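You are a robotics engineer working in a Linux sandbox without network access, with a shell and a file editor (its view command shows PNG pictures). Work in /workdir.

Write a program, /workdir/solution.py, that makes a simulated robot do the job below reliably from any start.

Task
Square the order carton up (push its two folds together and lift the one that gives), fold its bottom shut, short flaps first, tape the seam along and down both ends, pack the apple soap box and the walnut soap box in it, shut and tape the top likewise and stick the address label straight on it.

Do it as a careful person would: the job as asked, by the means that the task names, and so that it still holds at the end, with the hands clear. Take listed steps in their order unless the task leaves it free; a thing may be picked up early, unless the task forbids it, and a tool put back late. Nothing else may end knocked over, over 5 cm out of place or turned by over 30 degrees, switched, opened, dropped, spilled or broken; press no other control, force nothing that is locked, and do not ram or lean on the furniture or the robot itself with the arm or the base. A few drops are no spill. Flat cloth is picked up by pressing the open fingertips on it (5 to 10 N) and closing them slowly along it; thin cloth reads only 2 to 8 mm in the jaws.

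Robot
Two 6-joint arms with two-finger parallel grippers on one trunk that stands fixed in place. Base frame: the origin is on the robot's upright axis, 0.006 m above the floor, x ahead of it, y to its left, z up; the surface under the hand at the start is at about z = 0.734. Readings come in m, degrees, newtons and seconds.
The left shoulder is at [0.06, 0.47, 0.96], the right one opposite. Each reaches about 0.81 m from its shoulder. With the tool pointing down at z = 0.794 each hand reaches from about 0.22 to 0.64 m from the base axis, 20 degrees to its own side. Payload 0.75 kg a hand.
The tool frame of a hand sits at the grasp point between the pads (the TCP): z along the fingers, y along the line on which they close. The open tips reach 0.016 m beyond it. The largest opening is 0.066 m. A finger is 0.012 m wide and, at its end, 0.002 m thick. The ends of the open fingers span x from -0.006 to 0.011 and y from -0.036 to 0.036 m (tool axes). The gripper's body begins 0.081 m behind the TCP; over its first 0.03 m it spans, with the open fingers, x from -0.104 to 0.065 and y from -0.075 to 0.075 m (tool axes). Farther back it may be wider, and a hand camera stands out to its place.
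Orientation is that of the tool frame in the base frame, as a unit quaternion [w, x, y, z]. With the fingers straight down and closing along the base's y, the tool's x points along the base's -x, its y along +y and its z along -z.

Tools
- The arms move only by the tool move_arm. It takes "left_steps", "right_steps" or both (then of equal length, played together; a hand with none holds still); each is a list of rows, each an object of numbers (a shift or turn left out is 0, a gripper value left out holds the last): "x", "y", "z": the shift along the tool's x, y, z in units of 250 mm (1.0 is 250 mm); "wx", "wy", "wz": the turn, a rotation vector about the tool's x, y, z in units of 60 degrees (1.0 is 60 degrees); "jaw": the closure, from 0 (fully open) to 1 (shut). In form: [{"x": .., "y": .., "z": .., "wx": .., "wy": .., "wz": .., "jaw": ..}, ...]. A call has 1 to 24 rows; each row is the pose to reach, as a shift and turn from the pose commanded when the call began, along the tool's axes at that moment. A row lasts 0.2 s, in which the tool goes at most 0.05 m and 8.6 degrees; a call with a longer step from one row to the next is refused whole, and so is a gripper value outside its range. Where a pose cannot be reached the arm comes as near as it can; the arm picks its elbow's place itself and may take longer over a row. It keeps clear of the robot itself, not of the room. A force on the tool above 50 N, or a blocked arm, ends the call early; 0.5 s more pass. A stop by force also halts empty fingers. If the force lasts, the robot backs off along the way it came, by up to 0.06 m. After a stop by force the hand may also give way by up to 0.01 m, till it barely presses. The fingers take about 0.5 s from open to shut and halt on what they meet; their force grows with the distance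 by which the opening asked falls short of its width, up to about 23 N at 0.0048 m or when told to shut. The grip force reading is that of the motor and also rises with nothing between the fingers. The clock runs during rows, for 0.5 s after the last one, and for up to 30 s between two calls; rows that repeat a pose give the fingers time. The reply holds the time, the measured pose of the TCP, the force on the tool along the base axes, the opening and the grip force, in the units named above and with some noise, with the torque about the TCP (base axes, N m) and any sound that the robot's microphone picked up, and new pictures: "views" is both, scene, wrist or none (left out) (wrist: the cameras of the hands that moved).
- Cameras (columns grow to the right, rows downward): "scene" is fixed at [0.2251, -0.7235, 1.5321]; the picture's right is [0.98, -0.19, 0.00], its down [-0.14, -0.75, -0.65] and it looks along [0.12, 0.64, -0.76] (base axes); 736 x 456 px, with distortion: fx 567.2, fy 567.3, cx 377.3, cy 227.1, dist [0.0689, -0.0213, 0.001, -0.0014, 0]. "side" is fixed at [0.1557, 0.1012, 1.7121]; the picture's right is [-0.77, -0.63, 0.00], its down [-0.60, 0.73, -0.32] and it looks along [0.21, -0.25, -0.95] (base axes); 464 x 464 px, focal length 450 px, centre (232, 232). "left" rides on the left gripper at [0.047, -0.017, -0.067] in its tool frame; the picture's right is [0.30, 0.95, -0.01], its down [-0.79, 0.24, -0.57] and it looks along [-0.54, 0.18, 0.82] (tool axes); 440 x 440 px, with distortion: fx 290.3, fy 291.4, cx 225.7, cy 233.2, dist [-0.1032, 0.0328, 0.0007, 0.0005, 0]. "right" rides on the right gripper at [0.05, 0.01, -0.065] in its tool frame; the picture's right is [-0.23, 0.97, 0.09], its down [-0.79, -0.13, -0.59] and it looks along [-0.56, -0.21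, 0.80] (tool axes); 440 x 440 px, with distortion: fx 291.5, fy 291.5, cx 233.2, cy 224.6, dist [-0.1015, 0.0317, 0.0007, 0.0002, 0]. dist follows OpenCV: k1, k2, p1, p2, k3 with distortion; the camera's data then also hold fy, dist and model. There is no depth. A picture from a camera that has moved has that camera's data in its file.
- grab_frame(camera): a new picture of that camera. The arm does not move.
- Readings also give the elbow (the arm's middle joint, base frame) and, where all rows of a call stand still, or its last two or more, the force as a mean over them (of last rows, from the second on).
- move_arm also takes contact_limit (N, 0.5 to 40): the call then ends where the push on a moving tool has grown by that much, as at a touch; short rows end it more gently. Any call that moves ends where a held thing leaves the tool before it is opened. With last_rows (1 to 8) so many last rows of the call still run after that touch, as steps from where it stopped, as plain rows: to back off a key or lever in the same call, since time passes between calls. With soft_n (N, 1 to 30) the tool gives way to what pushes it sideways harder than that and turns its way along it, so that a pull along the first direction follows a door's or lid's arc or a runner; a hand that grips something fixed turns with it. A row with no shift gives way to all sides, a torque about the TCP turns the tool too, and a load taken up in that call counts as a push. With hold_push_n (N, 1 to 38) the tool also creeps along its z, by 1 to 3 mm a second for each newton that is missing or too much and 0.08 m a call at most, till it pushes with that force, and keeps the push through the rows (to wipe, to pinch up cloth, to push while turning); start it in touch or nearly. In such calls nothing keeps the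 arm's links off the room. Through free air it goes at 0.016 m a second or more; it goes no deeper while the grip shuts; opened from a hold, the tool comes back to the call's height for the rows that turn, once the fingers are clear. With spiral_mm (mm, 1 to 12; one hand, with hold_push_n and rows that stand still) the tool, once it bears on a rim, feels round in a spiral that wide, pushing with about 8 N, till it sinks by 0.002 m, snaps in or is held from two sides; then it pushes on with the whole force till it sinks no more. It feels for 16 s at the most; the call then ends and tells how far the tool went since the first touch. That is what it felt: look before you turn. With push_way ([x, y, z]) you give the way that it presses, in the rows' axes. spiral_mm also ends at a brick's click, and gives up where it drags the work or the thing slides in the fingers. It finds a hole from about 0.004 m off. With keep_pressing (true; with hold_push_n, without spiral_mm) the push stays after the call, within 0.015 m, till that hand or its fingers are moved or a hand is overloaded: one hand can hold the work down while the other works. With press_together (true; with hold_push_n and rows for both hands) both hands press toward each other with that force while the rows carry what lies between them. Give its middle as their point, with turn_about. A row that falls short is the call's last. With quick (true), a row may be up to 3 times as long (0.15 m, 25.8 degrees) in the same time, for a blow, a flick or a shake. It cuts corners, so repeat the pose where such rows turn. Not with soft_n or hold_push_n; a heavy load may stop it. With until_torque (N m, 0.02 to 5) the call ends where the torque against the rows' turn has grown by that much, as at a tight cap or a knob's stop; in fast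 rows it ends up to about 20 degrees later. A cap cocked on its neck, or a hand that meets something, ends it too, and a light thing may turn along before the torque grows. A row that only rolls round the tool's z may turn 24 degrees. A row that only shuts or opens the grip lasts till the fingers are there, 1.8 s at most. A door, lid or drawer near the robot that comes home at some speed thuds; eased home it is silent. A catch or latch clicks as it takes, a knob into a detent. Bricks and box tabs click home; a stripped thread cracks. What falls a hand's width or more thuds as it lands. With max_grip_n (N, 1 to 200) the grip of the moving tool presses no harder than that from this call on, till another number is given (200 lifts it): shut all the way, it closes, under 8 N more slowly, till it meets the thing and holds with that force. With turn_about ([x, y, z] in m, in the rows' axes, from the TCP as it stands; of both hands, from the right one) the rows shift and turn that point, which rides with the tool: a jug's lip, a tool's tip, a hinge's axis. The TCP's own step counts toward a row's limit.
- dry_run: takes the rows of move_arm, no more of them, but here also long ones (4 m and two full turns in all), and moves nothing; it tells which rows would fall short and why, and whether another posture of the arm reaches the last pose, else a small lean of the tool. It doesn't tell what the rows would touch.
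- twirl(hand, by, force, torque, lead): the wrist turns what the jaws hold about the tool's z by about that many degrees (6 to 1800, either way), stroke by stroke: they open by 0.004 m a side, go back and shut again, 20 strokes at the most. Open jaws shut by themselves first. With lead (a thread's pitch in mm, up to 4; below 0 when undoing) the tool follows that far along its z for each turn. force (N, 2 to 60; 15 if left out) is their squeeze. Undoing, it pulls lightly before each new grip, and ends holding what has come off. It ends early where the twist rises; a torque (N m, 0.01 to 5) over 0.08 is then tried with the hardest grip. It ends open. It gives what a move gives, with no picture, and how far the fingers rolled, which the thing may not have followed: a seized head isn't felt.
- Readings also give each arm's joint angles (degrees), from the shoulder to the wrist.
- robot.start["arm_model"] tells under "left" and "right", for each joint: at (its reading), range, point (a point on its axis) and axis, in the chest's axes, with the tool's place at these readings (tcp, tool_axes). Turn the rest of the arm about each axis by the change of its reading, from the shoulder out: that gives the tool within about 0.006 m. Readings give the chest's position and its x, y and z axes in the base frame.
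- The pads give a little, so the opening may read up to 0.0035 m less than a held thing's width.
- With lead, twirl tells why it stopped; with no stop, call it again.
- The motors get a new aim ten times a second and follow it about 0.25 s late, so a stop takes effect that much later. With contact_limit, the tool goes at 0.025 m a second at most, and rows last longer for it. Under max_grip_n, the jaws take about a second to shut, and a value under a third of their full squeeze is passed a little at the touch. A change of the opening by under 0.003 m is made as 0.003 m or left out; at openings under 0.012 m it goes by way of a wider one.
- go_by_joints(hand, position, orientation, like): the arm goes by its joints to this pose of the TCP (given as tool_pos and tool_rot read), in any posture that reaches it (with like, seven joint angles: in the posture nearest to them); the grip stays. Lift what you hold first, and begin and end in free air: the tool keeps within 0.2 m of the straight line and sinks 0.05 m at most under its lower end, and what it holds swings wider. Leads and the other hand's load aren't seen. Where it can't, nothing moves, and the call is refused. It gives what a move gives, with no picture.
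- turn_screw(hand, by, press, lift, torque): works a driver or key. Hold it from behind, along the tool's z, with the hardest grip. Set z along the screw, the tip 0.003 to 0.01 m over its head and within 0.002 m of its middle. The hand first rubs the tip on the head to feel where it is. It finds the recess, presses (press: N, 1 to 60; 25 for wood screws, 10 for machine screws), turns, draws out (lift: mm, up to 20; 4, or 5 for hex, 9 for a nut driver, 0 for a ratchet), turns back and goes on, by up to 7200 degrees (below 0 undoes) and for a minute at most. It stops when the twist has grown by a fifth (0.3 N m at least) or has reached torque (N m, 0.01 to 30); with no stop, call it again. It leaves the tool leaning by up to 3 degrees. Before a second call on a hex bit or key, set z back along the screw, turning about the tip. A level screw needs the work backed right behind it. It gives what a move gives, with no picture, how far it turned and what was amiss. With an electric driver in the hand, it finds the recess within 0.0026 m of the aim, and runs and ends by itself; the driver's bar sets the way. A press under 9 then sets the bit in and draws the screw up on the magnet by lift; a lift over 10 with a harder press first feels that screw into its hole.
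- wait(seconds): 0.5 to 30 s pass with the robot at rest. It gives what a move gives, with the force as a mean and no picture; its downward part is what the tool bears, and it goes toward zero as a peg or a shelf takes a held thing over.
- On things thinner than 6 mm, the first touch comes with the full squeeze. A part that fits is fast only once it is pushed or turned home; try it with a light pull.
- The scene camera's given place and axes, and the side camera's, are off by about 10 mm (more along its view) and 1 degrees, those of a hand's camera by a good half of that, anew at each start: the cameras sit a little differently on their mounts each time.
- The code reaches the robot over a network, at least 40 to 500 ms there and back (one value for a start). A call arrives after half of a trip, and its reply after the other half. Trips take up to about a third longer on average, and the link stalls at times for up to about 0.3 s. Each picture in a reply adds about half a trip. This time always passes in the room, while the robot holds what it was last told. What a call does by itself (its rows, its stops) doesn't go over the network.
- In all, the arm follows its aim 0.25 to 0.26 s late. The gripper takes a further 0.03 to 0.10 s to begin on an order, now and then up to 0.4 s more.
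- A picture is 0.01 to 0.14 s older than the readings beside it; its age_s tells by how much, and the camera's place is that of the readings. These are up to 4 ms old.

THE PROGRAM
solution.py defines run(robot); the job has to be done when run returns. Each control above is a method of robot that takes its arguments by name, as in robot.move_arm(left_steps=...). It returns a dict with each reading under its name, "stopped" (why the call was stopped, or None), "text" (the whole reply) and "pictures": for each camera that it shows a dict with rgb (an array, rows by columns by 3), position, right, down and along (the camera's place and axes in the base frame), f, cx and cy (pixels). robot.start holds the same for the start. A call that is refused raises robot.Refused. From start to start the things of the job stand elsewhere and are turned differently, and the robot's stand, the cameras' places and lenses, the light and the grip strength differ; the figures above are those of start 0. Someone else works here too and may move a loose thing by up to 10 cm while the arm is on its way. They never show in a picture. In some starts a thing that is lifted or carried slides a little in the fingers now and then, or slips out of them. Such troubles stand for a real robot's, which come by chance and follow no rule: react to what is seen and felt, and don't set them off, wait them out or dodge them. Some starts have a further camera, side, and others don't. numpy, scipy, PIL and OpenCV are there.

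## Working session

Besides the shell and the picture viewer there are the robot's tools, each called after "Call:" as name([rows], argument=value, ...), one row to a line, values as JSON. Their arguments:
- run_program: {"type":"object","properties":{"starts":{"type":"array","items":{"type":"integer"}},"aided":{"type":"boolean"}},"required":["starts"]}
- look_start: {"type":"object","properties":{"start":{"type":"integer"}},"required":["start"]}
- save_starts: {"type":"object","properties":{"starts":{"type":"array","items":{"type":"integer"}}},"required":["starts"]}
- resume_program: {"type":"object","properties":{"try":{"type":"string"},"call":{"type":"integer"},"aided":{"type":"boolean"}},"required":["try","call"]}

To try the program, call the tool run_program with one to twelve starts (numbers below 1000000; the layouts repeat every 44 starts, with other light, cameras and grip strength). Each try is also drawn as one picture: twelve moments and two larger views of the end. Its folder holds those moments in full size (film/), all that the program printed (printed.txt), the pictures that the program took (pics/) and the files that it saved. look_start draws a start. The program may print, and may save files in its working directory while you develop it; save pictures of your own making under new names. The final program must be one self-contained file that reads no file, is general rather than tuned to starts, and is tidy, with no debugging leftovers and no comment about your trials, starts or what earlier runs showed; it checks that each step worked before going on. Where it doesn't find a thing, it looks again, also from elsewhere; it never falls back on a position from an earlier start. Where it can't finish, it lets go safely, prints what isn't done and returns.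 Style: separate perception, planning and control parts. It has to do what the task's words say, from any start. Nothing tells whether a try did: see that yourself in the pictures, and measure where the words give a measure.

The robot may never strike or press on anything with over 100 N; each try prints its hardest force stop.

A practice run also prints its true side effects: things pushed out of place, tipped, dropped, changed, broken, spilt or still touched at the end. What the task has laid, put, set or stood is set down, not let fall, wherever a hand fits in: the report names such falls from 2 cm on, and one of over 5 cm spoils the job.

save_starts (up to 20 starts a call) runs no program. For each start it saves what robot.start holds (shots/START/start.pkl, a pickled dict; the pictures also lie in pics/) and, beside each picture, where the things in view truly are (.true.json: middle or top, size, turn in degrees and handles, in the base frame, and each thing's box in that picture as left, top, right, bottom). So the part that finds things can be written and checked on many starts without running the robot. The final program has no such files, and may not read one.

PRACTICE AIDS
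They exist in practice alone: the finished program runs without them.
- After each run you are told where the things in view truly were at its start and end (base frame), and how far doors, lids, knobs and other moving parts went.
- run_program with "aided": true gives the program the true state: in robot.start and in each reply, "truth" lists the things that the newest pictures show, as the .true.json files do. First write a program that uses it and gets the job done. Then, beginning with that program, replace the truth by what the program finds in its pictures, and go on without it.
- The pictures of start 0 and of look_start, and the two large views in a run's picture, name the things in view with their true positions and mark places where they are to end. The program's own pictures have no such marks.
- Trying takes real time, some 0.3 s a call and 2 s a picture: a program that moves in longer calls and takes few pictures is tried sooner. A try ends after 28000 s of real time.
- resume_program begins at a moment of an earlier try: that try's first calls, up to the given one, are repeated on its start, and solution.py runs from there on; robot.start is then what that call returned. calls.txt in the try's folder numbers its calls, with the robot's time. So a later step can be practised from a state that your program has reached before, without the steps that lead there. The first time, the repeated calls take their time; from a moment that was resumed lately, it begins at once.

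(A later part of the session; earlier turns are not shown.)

Call:
run_program(starts=[3300,3305,3310,3315,3320,3325,3330,3335,3340])

```text
start 3300: the program ran to its end; ended at 1413 s after 769 calls; force stops 0; side effects: none; picture: runs/139_start3300/film.png
truly, at the start (base frame, m): order carton middle [0.43, -0.149, 0.736], turned -97.0 degrees; apple soap box middle [0.237, 0.041, 0.749], turned -90.0 degrees; order carton inside top [0.386, -0.144, 0.813], turned -97.0 degrees; walnut soap box middle [0.324, 0.032, 0.749], turned -99.0 degrees; address label middle [0.444, 0.044, 0.81], turned -103.0 degrees; label feeder middle [0.47, 0.039, 0.772], turned -103.0 degrees; order carton back bottom flap middle [0.325, -0.288, 0.745], turned to 0.0 degrees (shut 90.0, open 0.0); order carton back wall middle [0.413, -0.298, 0.745], turned to 178.0 degrees (shut 90.0, open 0.0); order carton right bottom flap middle [0.324, -0.324, 0.739], turned to -0.0 degrees (shut 90.0, open 0.0); order carton left bottom flap middle [0.349, -0.105, 0.743], turned to 0.0 degrees (shut 90.0, open 0.0); order carton front bottom flap middle [0.342, -0.139, 0.736], turned to 0.0 degrees (shut 90.0, open 0.0); order carton left wall middle [0.434, -0.115, 0.743], turned to 2.0 degrees (shut 90.0, open 0.0); order carton back top flap middle [0.501, -0.308, 0.745], turned to 0.0 degrees (shut 90.0, open 0.0); order carton front top flap middle [0.518, -0.16, 0.736], turned to 0.0 degrees (shut 90.0, open 0.0); order carton left top flap middle [0.518, -0.124, 0.743], turned to 0.0 degrees (shut 90.0, open 0.0); carton leaflet middle [0.694, -0.239, 0.867], turned -87.0 degrees
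truly, at the end (base frame, m): order carton middle [0.441, -0.07, 0.787], turned -43.0 degrees; address label middle [0.391, -0.127, 0.839], turned -133.0 degrees; red tape gun middle [0.316, -0.579, 0.763], turned -53.0 degrees; order carton back wall middle [0.34, -0.186, 0.787], turned to 92.6 degrees (shut 90.0, open 0.0); order carton back top flap middle [0.367, -0.158, 0.837], turned to 90.4 degrees (shut 90.0, open 0.0)
truly, parts that move: order carton back bottom flap turns from 90 (shut) to 0 (open) degrees: 0 at the start, 0 to 90.5 on the way, 90.1 at the end; order carton back wall turns from 90 (shut) to 0 (open) degrees: 178 at the start, 45 to 178 on the way, 92.6 at the end; order carton right bottom flap turns from 90 (shut) to 0 (open) degrees: -0 at the start, -0 to 156.1 on the way, 89.8 at the end; order carton left bottom flap turns from 90 (shut) to 0 (open) degrees: 0 at the start, 0 to 155.6 on the way, 89.9 at the end; order carton front bottom flap turns from 90 (shut) to 0 (open) degrees: 0 at the start, 0 to 90.4 on the way, 90.1 at the end; order carton left wall turns from 90 (shut) to 0 (open) degrees: 2 at the start, 2 to 135 on the way, 87.4 at the end; order carton back top flap turns from 90 (shut) to 0 (open) degrees: 0 at the start, -3.2 to 90.4 on the way, 90.4 at the end; order carton front top flap turns from 90 (shut) to 0 (open) degrees: 0 at the start, -1.7 to 90.4 on the way, 90.4 at the end
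The carton is packed, taped and labelled.

start 3305: the program ran to its end; ended at 1493 s after 699 calls; force stops 0; side effects: none; picture: runs/139_start3305/film.png
truly, at the start (base frame, m): order carton middle [0.353, -0.108, 0.736], turned -81.0 degrees; apple soap box middle [0.256, 0.023, 0.749], turned -175.0 degrees; order carton inside top [0.309, -0.114, 0.812], turned -81.0 degrees; walnut soap box middle [0.271, 0.278, 0.749], turned -24.0 degrees; address label middle [0.446, 0.16, 0.809], turned -87.0 degrees; order carton left bottom flap middle [0.264, -0.086, 0.742], turned to 0.0 degrees (shut 90.0, open 0.0); order carton left wall middle [0.348, -0.073, 0.742], turned to 2.0 degrees (shut 90.0, open 0.0); order carton front bottom flap middle [0.266, -0.121, 0.736], turned to 0.0 degrees (shut 90.0, open 0.0); label feeder middle [0.472, 0.161, 0.771], turned -87.0 degrees; order carton left top flap middle [0.432, -0.06, 0.742], turned to 0.0 degrees (shut 90.0, open 0.0); order carton front top flap middle [0.441, -0.094, 0.736], turned to 0.0 degrees (shut 90.0, open 0.0); order carton back bottom flap middle [0.289, -0.269, 0.745], turned to 0.0 degrees (shut 90.0, open 0.0); order carton back wall middle [0.376, -0.256, 0.745], turned to 178.0 degrees (shut 90.0, open 0.0); order carton back top flap middle [0.464, -0.242, 0.745], turned to 0.0 degrees (shut 90.0, open 0.0)
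truly, at the end (base frame, m): order carton middle [0.463, -0.045, 0.786], turned -42.0 degrees; address label middle [0.409, -0.096, 0.839], turned -132.0 degrees; red tape gun middle [0.386, -0.474, 0.763], turned 53.0 degrees
truly, parts that move: order carton left bottom flap turns from 90 (shut) to 0 (open) degrees: 0 at the start, 0 to 155.6 on the way, 89.9 at the end; order carton left wall turns from 90 (shut) to 0 (open) degrees: 2 at the start, 2 to 135 on the way, 88.1 at the end; order carton front bottom flap turns from 90 (shut) to 0 (open) degrees: 0 at the start, 0 to 90.4 on the way, 90.1 at the end; order carton left top flap turns from 90 (shut) to 0 (open) degrees: 0 at the start, 0 to 155.6 on the way, 92.2 at the end; order carton front top flap turns from 90 (shut) to 0 (open) degrees: 0 at the start, -0.5 to 90.4 on the way, 90.4 at the end; order carton back bottom flap turns from 90 (shut) to 0 (open) degrees: 0 at the start, 0 to 90.4 on the way, 90.1 at the end; order carton back wall turns from 90 (shut) to 0 (open) degrees: 178 at the start, 45 to 178 on the way, 91.9 at the end; order carton back top flap turns from 90 (shut) to 0 (open) degrees: 0 at the start, -0.5 to 90.5 on the way, 90.3 at the end
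The carton is packed, taped and labelled.

start 3310: the program ran to its end; ended at 1435 s after 701 calls; force stops 0; side effects: none; picture: runs/139_start3310/film.png
truly, at the start (base frame, m): order carton middle [0.397, -0.128, 0.745], turned -81.0 degrees; apple soap box middle [0.311, 0.205, 0.758], turned 55.0 degrees; order carton inside top [0.352, -0.135, 0.822], turned -81.0 degrees; walnut soap box middle [0.279, 0.048, 0.758], turned -10.0 degrees; address label middle [0.508, 0.094, 0.819], turned -114.0 degrees; order carton left bottom flap middle [0.307, -0.106, 0.752], turned to 0.0 degrees (shut 90.0, open 0.0); order carton front bottom flap middle [0.309, -0.141, 0.745], turned to 0.0 degrees (shut 90.0, open 0.0); order carton left wall middle [0.391, -0.093, 0.752], turned to 2.0 degrees (shut 90.0, open 0.0); order carton back bottom flap middle [0.332, -0.29, 0.754], turned to 0.0 degrees (shut 90.0, open 0.0); label feeder middle [0.532, 0.084, 0.781], turned -114.0 degrees; order carton left top flap middle [0.475, -0.08, 0.752], turned to 0.0 degrees (shut 90.0, open 0.0); order carton back wall middle [0.419, -0.276, 0.754], turned to 178.0 degrees (shut 90.0, open 0.0); order carton front top flap middle [0.484, -0.114, 0.745], turned to 0.0 degrees (shut 90.0, open 0.0); order carton right bottom flap middle [0.341, -0.324, 0.748], turned to -0.0 degrees (shut 90.0, open 0.0); order carton right wall middle [0.425, -0.311, 0.748], turned to 2.0 degrees (shut 90.0, open 0.0); order carton back top flap middle [0.507, -0.263, 0.754], turned to 0.0 degrees (shut 90.0, open 0.0)
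truly, at the end (base frame, m): order carton middle [0.461, -0.046, 0.796], turned -40.0 degrees; address label middle [0.407, -0.1, 0.848], turned -131.0 degrees; red tape gun middle [0.429, -0.485, 0.772], turned 30.0 degrees
truly, parts that move: order carton left bottom flap turns from 90 (shut) to 0 (open) degrees: 0 at the start, 0 to 156.1 on the way, 89.8 at the end; order carton front bottom flap turns from 90 (shut) to 0 (open) degrees: 0 at the start, 0 to 90.4 on the way, 90.1 at the end; order carton left wall turns from 90 (shut) to 0 (open) degrees: 2 at the start, 2 to 135 on the way, 87.5 at the end; order carton back bottom flap turns from 90 (shut) to 0 (open) degrees: 0 at the start, 0 to 90.4 on the way, 90.1 at the end; order carton left top flap turns from 90 (shut) to 0 (open) degrees: 0 at the start, 0 to 155.4 on the way, 92.2 at the end; order carton back wall turns from 90 (shut) to 0 (open) degrees: 178 at the start, 45 to 178 on the way, 92.5 at the end; order carton front top flap turns from 90 (shut) to 0 (open) degrees: 0 at the start, -2.3 to 90.4 on the way, 90.3 at the end; order carton right bottom flap turns from 90 (shut) to 0 (open) degrees: -0 at the start, -0 to 156.2 on the way, 89.7 at the end
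The carton is packed, taped and labelled.

start 3315: the program ran to its end; ended at 1404 s after 687 calls; force stops 0; side effects: none; picture: runs/139_start3315/film.png
truly, at the start (base frame, m): order carton middle [0.42, -0.177, 0.749], turned -99.0 degrees; apple soap box middle [0.241, 0.066, 0.762], turned -174.0 degrees; order carton inside top [0.376, -0.17, 0.825], turned -99.0 degrees; walnut soap box middle [0.462, 0.033, 0.762], turned -177.0 degrees; address label middle [0.457, 0.184, 0.822], turned -95.0 degrees; order carton back wall middle [0.396, -0.325, 0.758], turned to 178.0 degrees (shut 90.0, open 0.0); order carton back bottom flap middle [0.308, -0.311, 0.758], turned to 0.0 degrees (shut 90.0, open 0.0); order carton front bottom flap middle [0.332, -0.163, 0.749], turned to 0.0 degrees (shut 90.0, open 0.0); order carton left wall middle [0.426, -0.142, 0.755], turned to 2.0 degrees (shut 90.0, open 0.0); order carton left bottom flap middle [0.342, -0.129, 0.755], turned to 0.0 degrees (shut 90.0, open 0.0); order carton back top flap middle [0.484, -0.339, 0.758], turned to 0.0 degrees (shut 90.0, open 0.0); order carton front top flap middle [0.508, -0.191, 0.749], turned to 0.0 degrees (shut 90.0, open 0.0); order carton left top flap middle [0.509, -0.156, 0.755], turned to 0.0 degrees (shut 90.0, open 0.0); label feeder middle [0.483, 0.182, 0.784], turned -95.0 degrees; red tape gun middle [0.411, -0.549, 0.776], turned 23.0 degrees; carton leaflet middle [0.766, -0.254, 0.88], turned -95.0 degrees
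truly, at the end (base frame, m): order carton middle [0.468, -0.036, 0.799], turned -41.0 degrees; address label middle [0.418, -0.092, 0.852], turned -130.0 degrees; red tape gun middle [0.41, -0.55, 0.776], turned 24.0 degrees; label feeder middle [0.483, 0.181, 0.784], turned -94.0 degrees
truly, parts that move: order carton back wall turns from 90 (shut) to 0 (open) degrees: 178 at the start, 45 to 178 on the way, 92 at the end; order carton back bottom flap turns from 90 (shut) to 0 (open) degrees: 0 at the start, 0 to 90.4 on the way, 90.1 at the end; order carton front bottom flap turns from 90 (shut) to 0 (open) degrees: 0 at the start, 0 to 90.6 on the way, 90.2 at the end; order carton left wall turns from 90 (shut) to 0 (open) degrees: 2 at the start, 2 to 135 on the way, 88 at the end; order carton left bottom flap turns from 90 (shut) to 0 (open) degrees: 0 at the start, 0 to 155.9 on the way, 89.8 at the end; order carton back top flap turns from 90 (shut) to 0 (open) degrees: 0 at the start, -2.1 to 90.6 on the way, 90.4 at the end; order carton front top flap turns from 90 (shut) to 0 (open) degrees: 0 at the start, -0.4 to 90.4 on the way, 90.4 at the end; order carton left top flap turns from 90 (shut) to 0 (open) degrees: 0 at the start, 0 to 155.6 on the way, 92.7 at the end
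The carton is packed, taped and labelled.

start 3320: the program ran to its end; ended at 1555 s after 691 calls; force stops 0; side effects: none; picture: runs/139_start3320/film.png
truly, at the start (base frame, m): order carton middle [0.266, -0.207, 0.744], turned -90.0 degrees; apple soap box middle [0.339, 0.048, 0.757], turned 92.0 degrees; order carton inside top [0.221, -0.206, 0.821], turned -90.0 degrees; walnut soap box middle [0.264, 0.154, 0.757], turned -78.0 degrees; address label middle [0.526, 0.08, 0.817], turned -111.0 degrees; order carton left top flap middle [0.351, -0.172, 0.751], turned to 0.0 degrees (shut 90.0, open 0.0); order carton front top flap middle [0.355, -0.207, 0.744], turned to 0.0 degrees (shut 90.0, open 0.0); order carton left wall middle [0.266, -0.171, 0.751], turned to 2.0 degrees (shut 90.0, open 0.0); order carton back top flap middle [0.354, -0.357, 0.753], turned to 0.0 degrees (shut 90.0, open 0.0); label feeder middle [0.55, 0.07, 0.78], turned -111.0 degrees; order carton back wall middle [0.266, -0.356, 0.753], turned to 178.0 degrees (shut 90.0, open 0.0); order carton right top flap middle [0.35, -0.392, 0.747], turned to -0.0 degrees (shut 90.0, open 0.0); order carton left bottom flap middle [0.181, -0.171, 0.751], turned to 0.0 degrees (shut 90.0, open 0.0); order carton front bottom flap middle [0.177, -0.206, 0.744], turned to 0.0 degrees (shut 90.0, open 0.0); order carton right wall middle [0.265, -0.392, 0.747], turned to 2.0 degrees (shut 90.0, open 0.0); order carton back bottom flap middle [0.177, -0.356, 0.753], turned to 0.0 degrees (shut 90.0, open 0.0)
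truly, at the end (base frame, m): address label middle [0.406, -0.108, 0.847], turned -130.0 degrees; red tape gun middle [0.379, -0.553, 0.771], turned -25.0 degrees
truly, parts that move: order carton left top flap turns from 90 (shut) to 0 (open) degrees: 0 at the start, 0 to 155.9 on the way, 93.2 at the end; order carton front top flap turns from 90 (shut) to 0 (open) degrees: 0 at the start, -2.8 to 90.4 on the way, 90.4 at the end; order carton left wall turns from 90 (shut) to 0 (open) degrees: 2 at the start, 2 to 135 on the way, 87.5 at the end; order carton back top flap turns from 90 (shut) to 0 (open) degrees: 0 at the start, -0.3 to 90.5 on the way, 90.4 at the end; order carton back wall turns from 90 (shut) to 0 (open) degrees: 178 at the start, 45 to 178 on the way, 92.5 at the end; order carton right top flap turns from 90 (shut) to 0 (open) degrees: -0 at the start, -0 to 156.1 on the way, 93.4 at the end; order carton left bottom flap turns from 90 (shut) to 0 (open) degrees: 0 at the start, 0 to 155.6 on the way, 89.9 at the end; order carton front bottom flap turns from 90 (shut) to 0 (open) degrees: 0 at the start, 0 to 90.4 on the way, 90.1 at the end
The carton is packed, taped and labelled.

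start 3325: the program ran to its end; ended at 1455 s after 727 calls; force stops 0; side effects: none; picture: runs/139_start3325/film.png
truly, at the start (base frame, m): order carton middle [0.402, -0.103, 0.739], turned -78.0 degrees; apple soap box middle [0.268, 0.3, 0.752], turned -109.0 degrees; order carton inside top [0.359, -0.111, 0.815], turned -78.0 degrees; walnut soap box middle [0.331, 0.121, 0.752], turned 71.0 degrees; address label middle [0.538, 0.143, 0.812], turned -97.0 degrees; order carton left bottom flap middle [0.312, -0.085, 0.745], turned to 0.0 degrees (shut 90.0, open 0.0); order carton left wall middle [0.395, -0.068, 0.745], turned to 2.0 degrees (shut 90.0, open 0.0); order carton front bottom flap middle [0.315, -0.12, 0.739], turned to 0.0 degrees (shut 90.0, open 0.0); order carton left top flap middle [0.478, -0.051, 0.745], turned to 0.0 degrees (shut 90.0, open 0.0); order carton front top flap middle [0.489, -0.085, 0.739], turned to 0.0 degrees (shut 90.0, open 0.0); order carton back bottom flap middle [0.345, -0.267, 0.748], turned to 0.0 degrees (shut 90.0, open 0.0); order carton back wall middle [0.432, -0.249, 0.748], turned to 178.0 degrees (shut 90.0, open 0.0); order carton back top flap middle [0.519, -0.232, 0.748], turned to 0.0 degrees (shut 90.0, open 0.0); order carton right bottom flap middle [0.356, -0.301, 0.741], turned to -0.0 degrees (shut 90.0, open 0.0); order carton right wall middle [0.439, -0.284, 0.741], turned to 2.0 degrees (shut 90.0, open 0.0); order carton right top flap middle [0.522, -0.267, 0.741], turned to -0.0 degrees (shut 90.0, open 0.0)
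truly, at the end (base frame, m): order carton middle [0.463, -0.042, 0.789], turned -41.0 degrees; address label middle [0.41, -0.097, 0.842], turned -131.0 degrees; red tape gun middle [0.474, -0.481, 0.766], turned 8.0 degrees
truly, parts that move: order carton left bottom flap turns from 90 (shut) to 0 (open) degrees: 0 at the start, 0 to 156 on the way, 90 at the end; order carton left wall turns from 90 (shut) to 0 (open) degrees: 2 at the start, 2 to 135 on the way, 88.5 at the end; order carton front bottom flap turns from 90 (shut) to 0 (open) degrees: 0 at the start, -0.1 to 90.6 on the way, 90.2 at the end; order carton left top flap turns from 90 (shut) to 0 (open) degrees: 0 at the start, -0.1 to 156.2 on the way, 92.7 at the end; order carton front top flap turns from 90 (shut) to 0 (open) degrees: 0 at the start, -0.3 to 90.5 on the way, 90.4 at the end; order carton back bottom flap turns from 90 (shut) to 0 (open) degrees: 0 at the start, 0 to 90.6 on the way, 90.2 at the end; order carton back wall turns from 90 (shut) to 0 (open) degrees: 178 at the start, 45 to 178 on the way, 91.5 at the end; order carton back top flap turns from 90 (shut) to 0 (open) degrees: 0 at the start, -0.1 to 90.6 on the way, 90.5 at the end
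The carton is packed, taped and labelled.

start 3330: the program ran to its end; ended at 1932 s after 888 calls; force stops 0; side effects: none; picture: runs/139_start3330/film.png
truly, at the start (base frame, m): order carton middle [0.488, -0.145, 0.738], turned -100.0 degrees; apple soap box middle [0.449, 0.081, 0.751], turned -37.0 degrees; order carton inside top [0.445, -0.137, 0.815], turned -100.0 degrees; walnut soap box middle [0.598, -0.018, 0.751], turned 172.0 degrees; address label middle [0.593, 0.104, 0.812], turned -89.0 degrees; order carton left bottom flap middle [0.411, -0.095, 0.745], turned to 0.0 degrees (shut 90.0, open 0.0); order carton front bottom flap middle [0.401, -0.129, 0.738], turned to 0.0 degrees (shut 90.0, open 0.0); order carton back bottom flap middle [0.374, -0.276, 0.747], turned to 0.0 degrees (shut 90.0, open 0.0); order carton left wall middle [0.495, -0.111, 0.745], turned to 2.0 degrees (shut 90.0, open 0.0); order carton right bottom flap middle [0.371, -0.312, 0.741], turned to -0.0 degrees (shut 90.0, open 0.0); order carton back wall middle [0.461, -0.293, 0.747], turned to 178.0 degrees (shut 90.0, open 0.0); order carton right wall middle [0.455, -0.327, 0.741], turned to 2.0 degrees (shut 90.0, open 0.0); order carton left top flap middle [0.578, -0.126, 0.745], turned to 0.0 degrees (shut 90.0, open 0.0); order carton front top flap middle [0.576, -0.161, 0.738], turned to 0.0 degrees (shut 90.0, open 0.0); order carton back top flap middle [0.549, -0.309, 0.747], turned to 0.0 degrees (shut 90.0, open 0.0); label feeder middle [0.619, 0.104, 0.774], turned -89.0 degrees
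truly, at the end (base frame, m): order carton middle [0.467, -0.039, 0.789], turned -41.0 degrees; address label middle [0.419, -0.094, 0.841], turned -130.0 degrees; red tape gun middle [0.484, -0.533, 0.765], turned -33.0 degrees
truly, parts that move: order carton left bottom flap turns from 90 (shut) to 0 (open) degrees: 0 at the start, 0 to 155.4 on the way, 89.9 at the end; order carton front bottom flap turns from 90 (shut) to 0 (open) degrees: 0 at the start, 0 to 90.4 on the way, 90.1 at the end; order carton back bottom flap turns from 90 (shut) to 0 (open) degrees: 0 at the start, 0 to 90.4 on the way, 90.1 at the end; order carton left wall turns from 90 (shut) to 0 (open) degrees: 2 at the start, 2 to 135 on the way, 87.4 at the end; order carton right bottom flap turns from 90 (shut) to 0 (open) degrees: -0 at the start, -0 to 156.4 on the way, 89.8 at the end; order carton back wall turns from 90 (shut) to 0 (open) degrees: 178 at the start, 45 to 178 on the way, 92.6 at the end; order carton right wall turns from 90 (shut) to 0 (open) degrees: 2 at the start, 2 to 90.7 on the way, 87.4 at the end; order carton left top flap turns from 90 (shut) to 0 (open) degrees: 0 at the start, 0 to 155.1 on the way, 92.3 at the end
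Trouble: the tape doesn't run off in one piece
The carton is packed, taped and labelled.

start 3335: the program ran to its end; ended at 1342 s after 688 calls; force stops 0; side effects: none; picture: runs/139_start3335/film.png
truly, at the start (base frame, m): order carton middle [0.293, -0.004, 0.735], turned -70.0 degrees; apple soap box middle [0.355, 0.192, 0.748], turned -4.0 degrees; order carton inside top [0.251, -0.019, 0.811], turned -70.0 degrees; walnut soap box middle [0.402, 0.302, 0.748], turned 72.0 degrees; address label middle [0.494, 0.169, 0.808], turned -108.0 degrees; order carton front top flap middle [0.376, 0.026, 0.735], turned to 0.0 degrees (shut 90.0, open 0.0); order carton left top flap middle [0.361, 0.058, 0.741], turned to 0.0 degrees (shut 90.0, open 0.0); order carton left wall middle [0.281, 0.029, 0.741], turned to 2.0 degrees (shut 90.0, open 0.0); order carton back top flap middle [0.427, -0.115, 0.744], turned to 0.0 degrees (shut 90.0, open 0.0); order carton back wall middle [0.343, -0.145, 0.744], turned to 178.0 degrees (shut 90.0, open 0.0); order carton left bottom flap middle [0.201, 0.001, 0.741], turned to 0.0 degrees (shut 90.0, open 0.0); order carton front bottom flap middle [0.209, -0.034, 0.735], turned to 0.0 degrees (shut 90.0, open 0.0); order carton back bottom flap middle [0.259, -0.175, 0.744], turned to 0.0 degrees (shut 90.0, open 0.0); label feeder middle [0.518, 0.16, 0.77], turned -108.0 degrees; red tape gun middle [0.411, -0.398, 0.762], turned -10.0 degrees; carton leaflet middle [0.719, -0.236, 0.866], turned -98.0 degrees
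truly, at the end (base frame, m): order carton middle [0.462, -0.036, 0.785], turned -41.0 degrees; address label middle [0.406, -0.091, 0.838], turned -130.0 degrees; red tape gun middle [0.415, -0.401, 0.762], turned -12.0 degrees
truly, parts that move: order carton front top flap turns from 90 (shut) to 0 (open) degrees: 0 at the start, 0 to 90.4 on the way, 90.3 at the end; order carton left top flap turns from 90 (shut) to 0 (open) degrees: 0 at the start, 0 to 156 on the way, 92.2 at the end; order carton left wall turns from 90 (shut) to 0 (open) degrees: 2 at the start, 2 to 135 on the way, 87.5 at the end; order carton back top flap turns from 90 (shut) to 0 (open) degrees: 0 at the start, -0.5 to 90.5 on the way, 90.4 at the end; order carton back wall turns from 90 (shut) to 0 (open) degrees: 178 at the start, 45 to 178 on the way, 92.5 at the end; order carton left bottom flap turns from 90 (shut) to 0 (open) degrees: 0 at the start, 0 to 155.9 on the way, 89.9 at the end; order carton front bottom flap turns from 90 (shut) to 0 (open) degrees: 0 at the start, 0 to 90.4 on the way, 90.1 at the end; order carton back bottom flap turns from 90 (shut) to 0 (open) degrees: 0 at the start, 0 to 90.4 on the way, 90.1 at the end
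The carton is packed, taped and labelled.

start 3340: the program ran to its end; ended at 1358 s after 726 calls; force stops 0; side effects: none; picture: runs/139_start3340/film.png
truly, at the start (base frame, m): order carton middle [0.44, -0.145, 0.74], turned -86.0 degrees; apple soap box middle [0.445, 0.239, 0.753], turned -30.0 degrees; order carton inside top [0.396, -0.148, 0.816], turned -86.0 degrees; walnut soap box middle [0.329, 0.029, 0.753], turned -58.0 degrees; address label middle [0.565, 0.135, 0.813], turned -74.0 degrees; order carton left bottom flap middle [0.353, -0.116, 0.746], turned to 0.0 degrees (shut 90.0, open 0.0); order carton front bottom flap middle [0.352, -0.152, 0.74], turned to 0.0 degrees (shut 90.0, open 0.0); order carton left wall middle [0.438, -0.11, 0.746], turned to 2.0 degrees (shut 90.0, open 0.0); order carton back bottom flap middle [0.363, -0.301, 0.749], turned to 0.0 degrees (shut 90.0, open 0.0); order carton back wall middle [0.452, -0.294, 0.749], turned to 178.0 degrees (shut 90.0, open 0.0); order carton right bottom flap middle [0.37, -0.336, 0.742], turned to -0.0 degrees (shut 90.0, open 0.0); order carton left top flap middle [0.522, -0.104, 0.746], turned to 0.0 degrees (shut 90.0, open 0.0); order carton front top flap middle [0.529, -0.138, 0.74], turned to 0.0 degrees (shut 90.0, open 0.0); order carton right wall middle [0.455, -0.33, 0.742], turned to 2.0 degrees (shut 90.0, open 0.0); label feeder middle [0.59, 0.142, 0.775], turned -74.0 degrees; order carton back top flap middle [0.54, -0.288, 0.749], turned to 0.0 degrees (shut 90.0, open 0.0)
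truly, at the end (base frame, m): order carton middle [0.456, -0.05, 0.79], turned -41.0 degrees; address label middle [0.403, -0.106, 0.843], turned -132.0 degrees; red tape gun middle [0.415, -0.485, 0.767], turned -36.0 degrees
truly, parts that move: order carton left bottom flap turns from 90 (shut) to 0 (open) degrees: 0 at the start, 0 to 155.1 on the way, 89.8 at the end; order carton front bottom flap turns from 90 (shut) to 0 (open) degrees: 0 at the start, 0 to 90.4 on the way, 90.1 at the end; order carton left wall turns from 90 (shut) to 0 (open) degrees: 2 at the start, 2 to 135 on the way, 87.4 at the end; order carton back bottom flap turns from 90 (shut) to 0 (open) degrees: 0 at the start, 0 to 90.4 on the way, 90 at the end; order carton back wall turns from 90 (shut) to 0 (open) degrees: 178 at the start, 45 to 178 on the way, 92.6 at the end; order carton right bottom flap turns from 90 (shut) to 0 (open) degrees: -0 at the start, -0 to 156.3 on the way, 89.7 at the end; order carton left top flap turns from 90 (shut) to 0 (open) degrees: 0 at the start, 0 to 155.6 on the way, 92.4 at the end; order carton front top flap turns from 90 (shut) to 0 (open) degrees: 0 at the start, -2.1 to 90.4 on the way, 90.4 at the end
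The carton is packed, taped and labelled.
```

```bash
cd /workdir; cat dev/proof.py; python dev/proof.py 139 3300 3305 3310 3315
```

```text
# proof.py RUN start... -> pics/m.png: per start a row of bottom tape ends, packed views, top tape ends, label
import sys,glob,os,cv2,numpy as np
rows=[]
for s in sys.argv[2:]:
    d=f'/workdir/runs/{sys.argv[1]}_start{s}'; L=[l.split() for l in open(d+'/calls.txt')]
    P=sorted((f for f in glob.glob(d+'/pics/*.png') if int(os.path.basename(f).split('_')[0])),key=lambda f:int(os.path.basename(f).split('_')[0]))
    G=[i for i,l in enumerate(L) if l[3]=='grab_frame']; assert len(G)==len(P),(len(G),len(P)); F=dict(zip(G,P))
    solo=[F[i] for i in G if i-1 not in F and i+1 not in F and float(L[i][1])>330 and 'scene' not in F[i]]
    lab=[F[i] for i in G if 'right' in F[i] and i-1 not in F and i+1 in F and i>[k for k in F if F[k]==solo[-1]][0]]
    if len(solo)!=6 or len(lab)!=2: print(s,[os.path.basename(f) for f in solo+lab])
    last_left=max(k for k,f in enumerate(solo) if 'left' in f)
    first=next(k for k in range(len(solo)) if "left" in solo[k] and "right" in solo[k+1] and int(os.path.basename(solo[k+1]).split("_")[0])-int(os.path.basename(solo[k]).split("_")[0])<8)
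    pick=solo[first:first+2]+[solo[last_left-1],solo[last_left],solo[-1],lab[-1]]
    ims=[cv2.resize(cv2.imread(f),(250,250),interpolation=cv2.INTER_AREA) for f in pick]
    for im,f in zip(ims,pick): cv2.putText(im,s+' '+os.path.basename(f)[:-4],(3,14),0,.45,(255,255,255))
    rows.append(np.hstack(ims))
cv2.imwrite('/workdir/pics/m.png',np.vstack(rows))
3300 ['442_left.png', '448_right.png', '518_left.png', '542_left.png', '706_left.png', '710_right.png', '735_right.png', '756_right.png', '778_right.png']
3305 ['376_left.png', '380_right.png', '455_left.png', '481_left.png', '639_left.png', '643_right.png', '668_right.png', '689_right.png', '711_right.png']
3310 ['377_left.png', '381_right.png', '454_left.png', '478_left.png', '643_left.png', '647_right.png', '669_right.png', '688_right.png', '707_right.png']
3315 ['363_left.png', '368_right.png', '440_left.png', '465_left.png', '628_left.png', '632_right.png', '658_right.png', '676_right.png', '697_right.png']
```

View /workdir/pics/m.png

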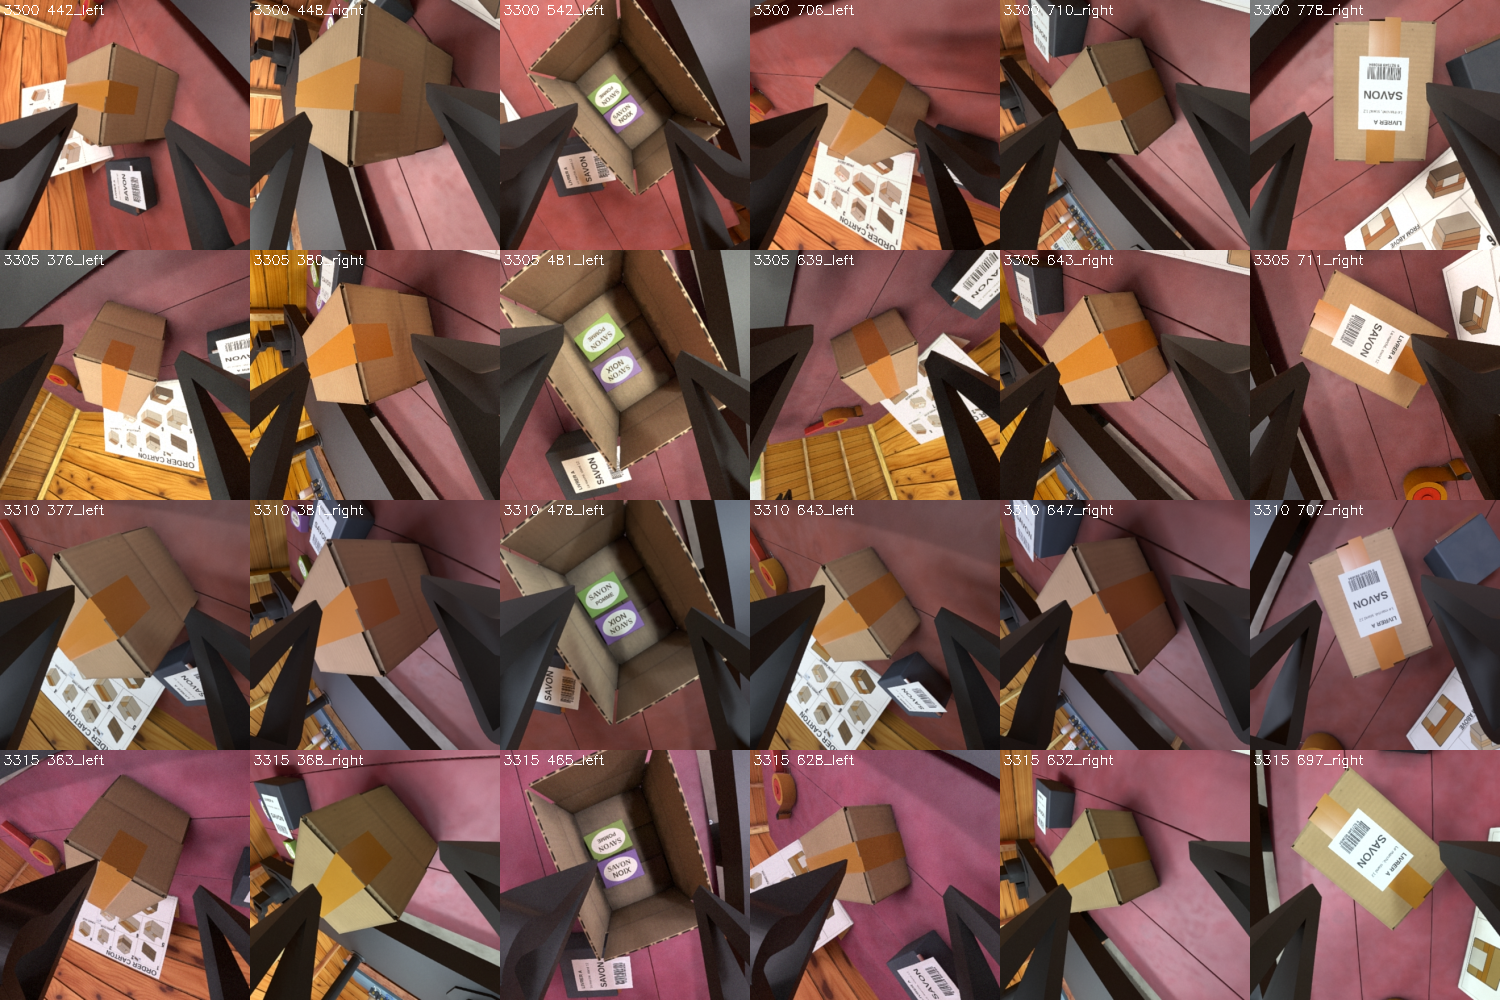

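```bash
cd /workdir && sed -i 's/len(lab)!=2/len(lab)!=3/' dev/proof.py && python dev/proof.py 139 3320 3325 3330 3335 3340
```

```text
3325 ['393_left.png', '397_right.png', '474_left.png', '497_left.png', '661_left.png', '665_right.png', '671_right.png', '697_right.png', '718_right.png', '737_right.png']
```

View /workdir/pics/m.png

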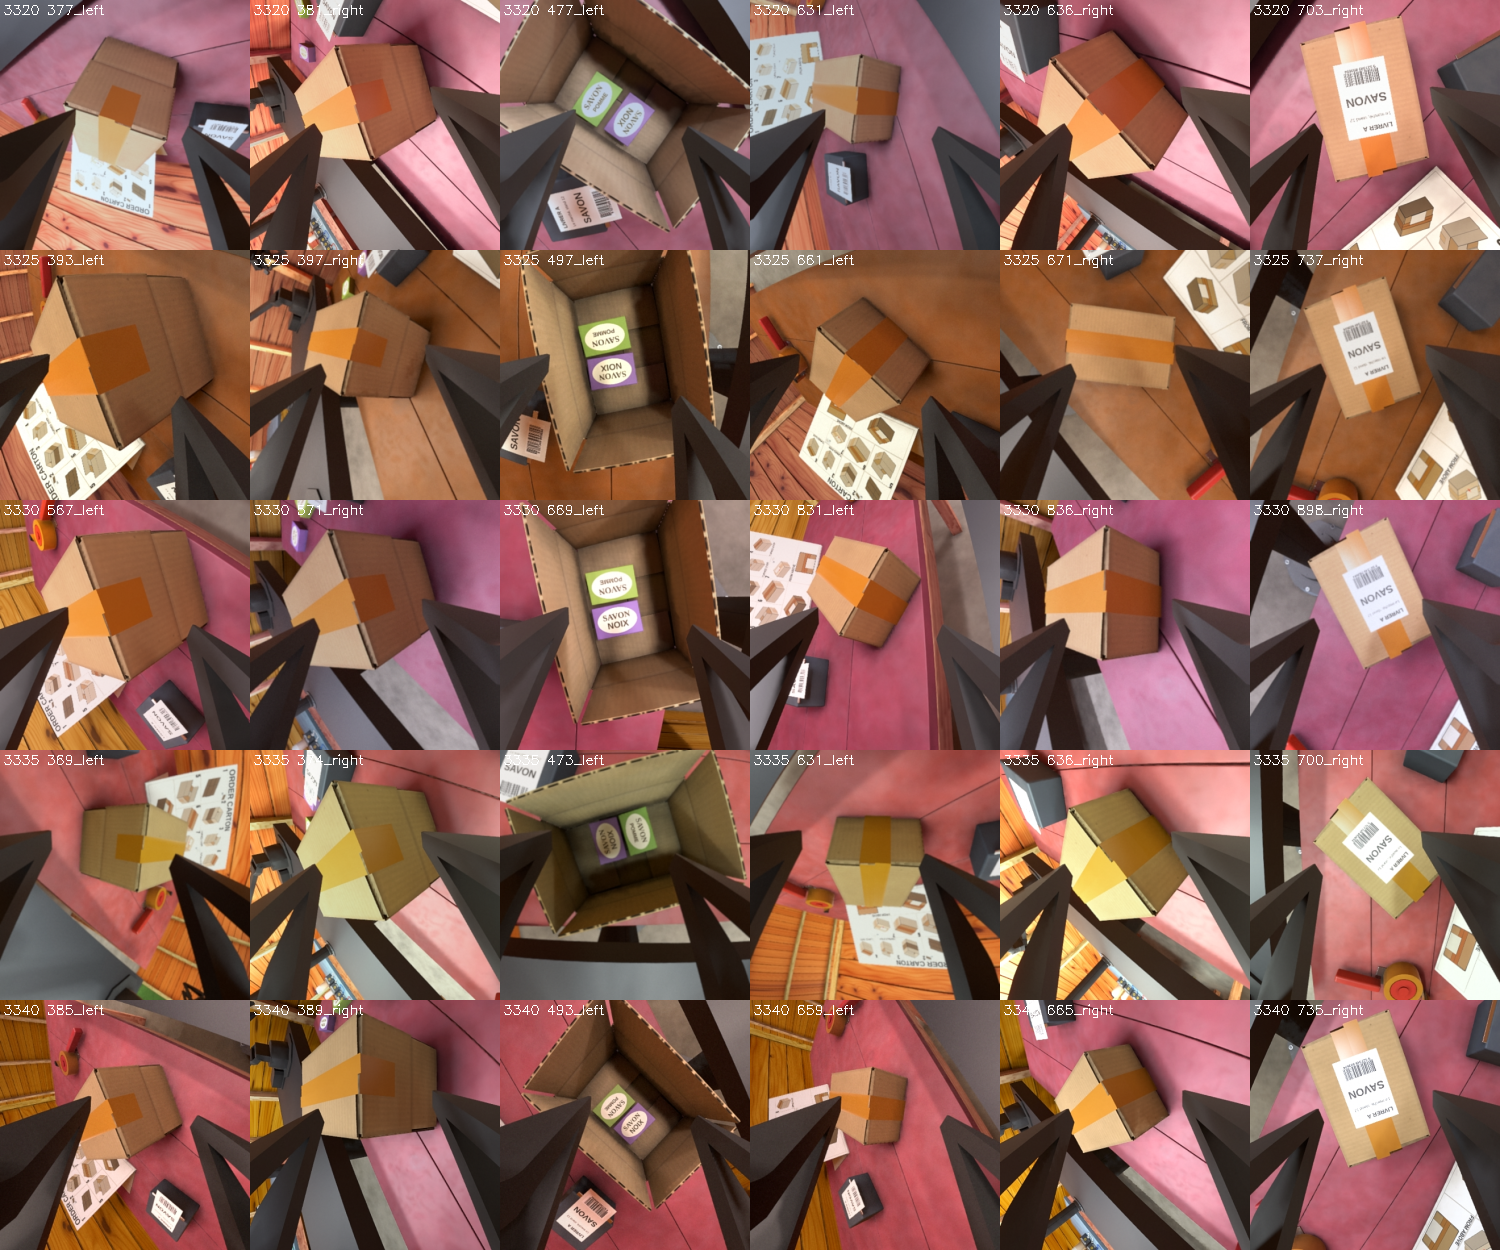

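```bash
cd /workdir && python - <<'EOF'
import cv2,numpy as np
F=['139_start3325/pics/665_right','139_start3330/pics/567_left','139_start3330/pics/571_right']
cv2.imwrite('pics/m.png',np.hstack([cv2.imread('runs/'+f+'.png') for f in F]))
EOF
```

```text
(no output)
```

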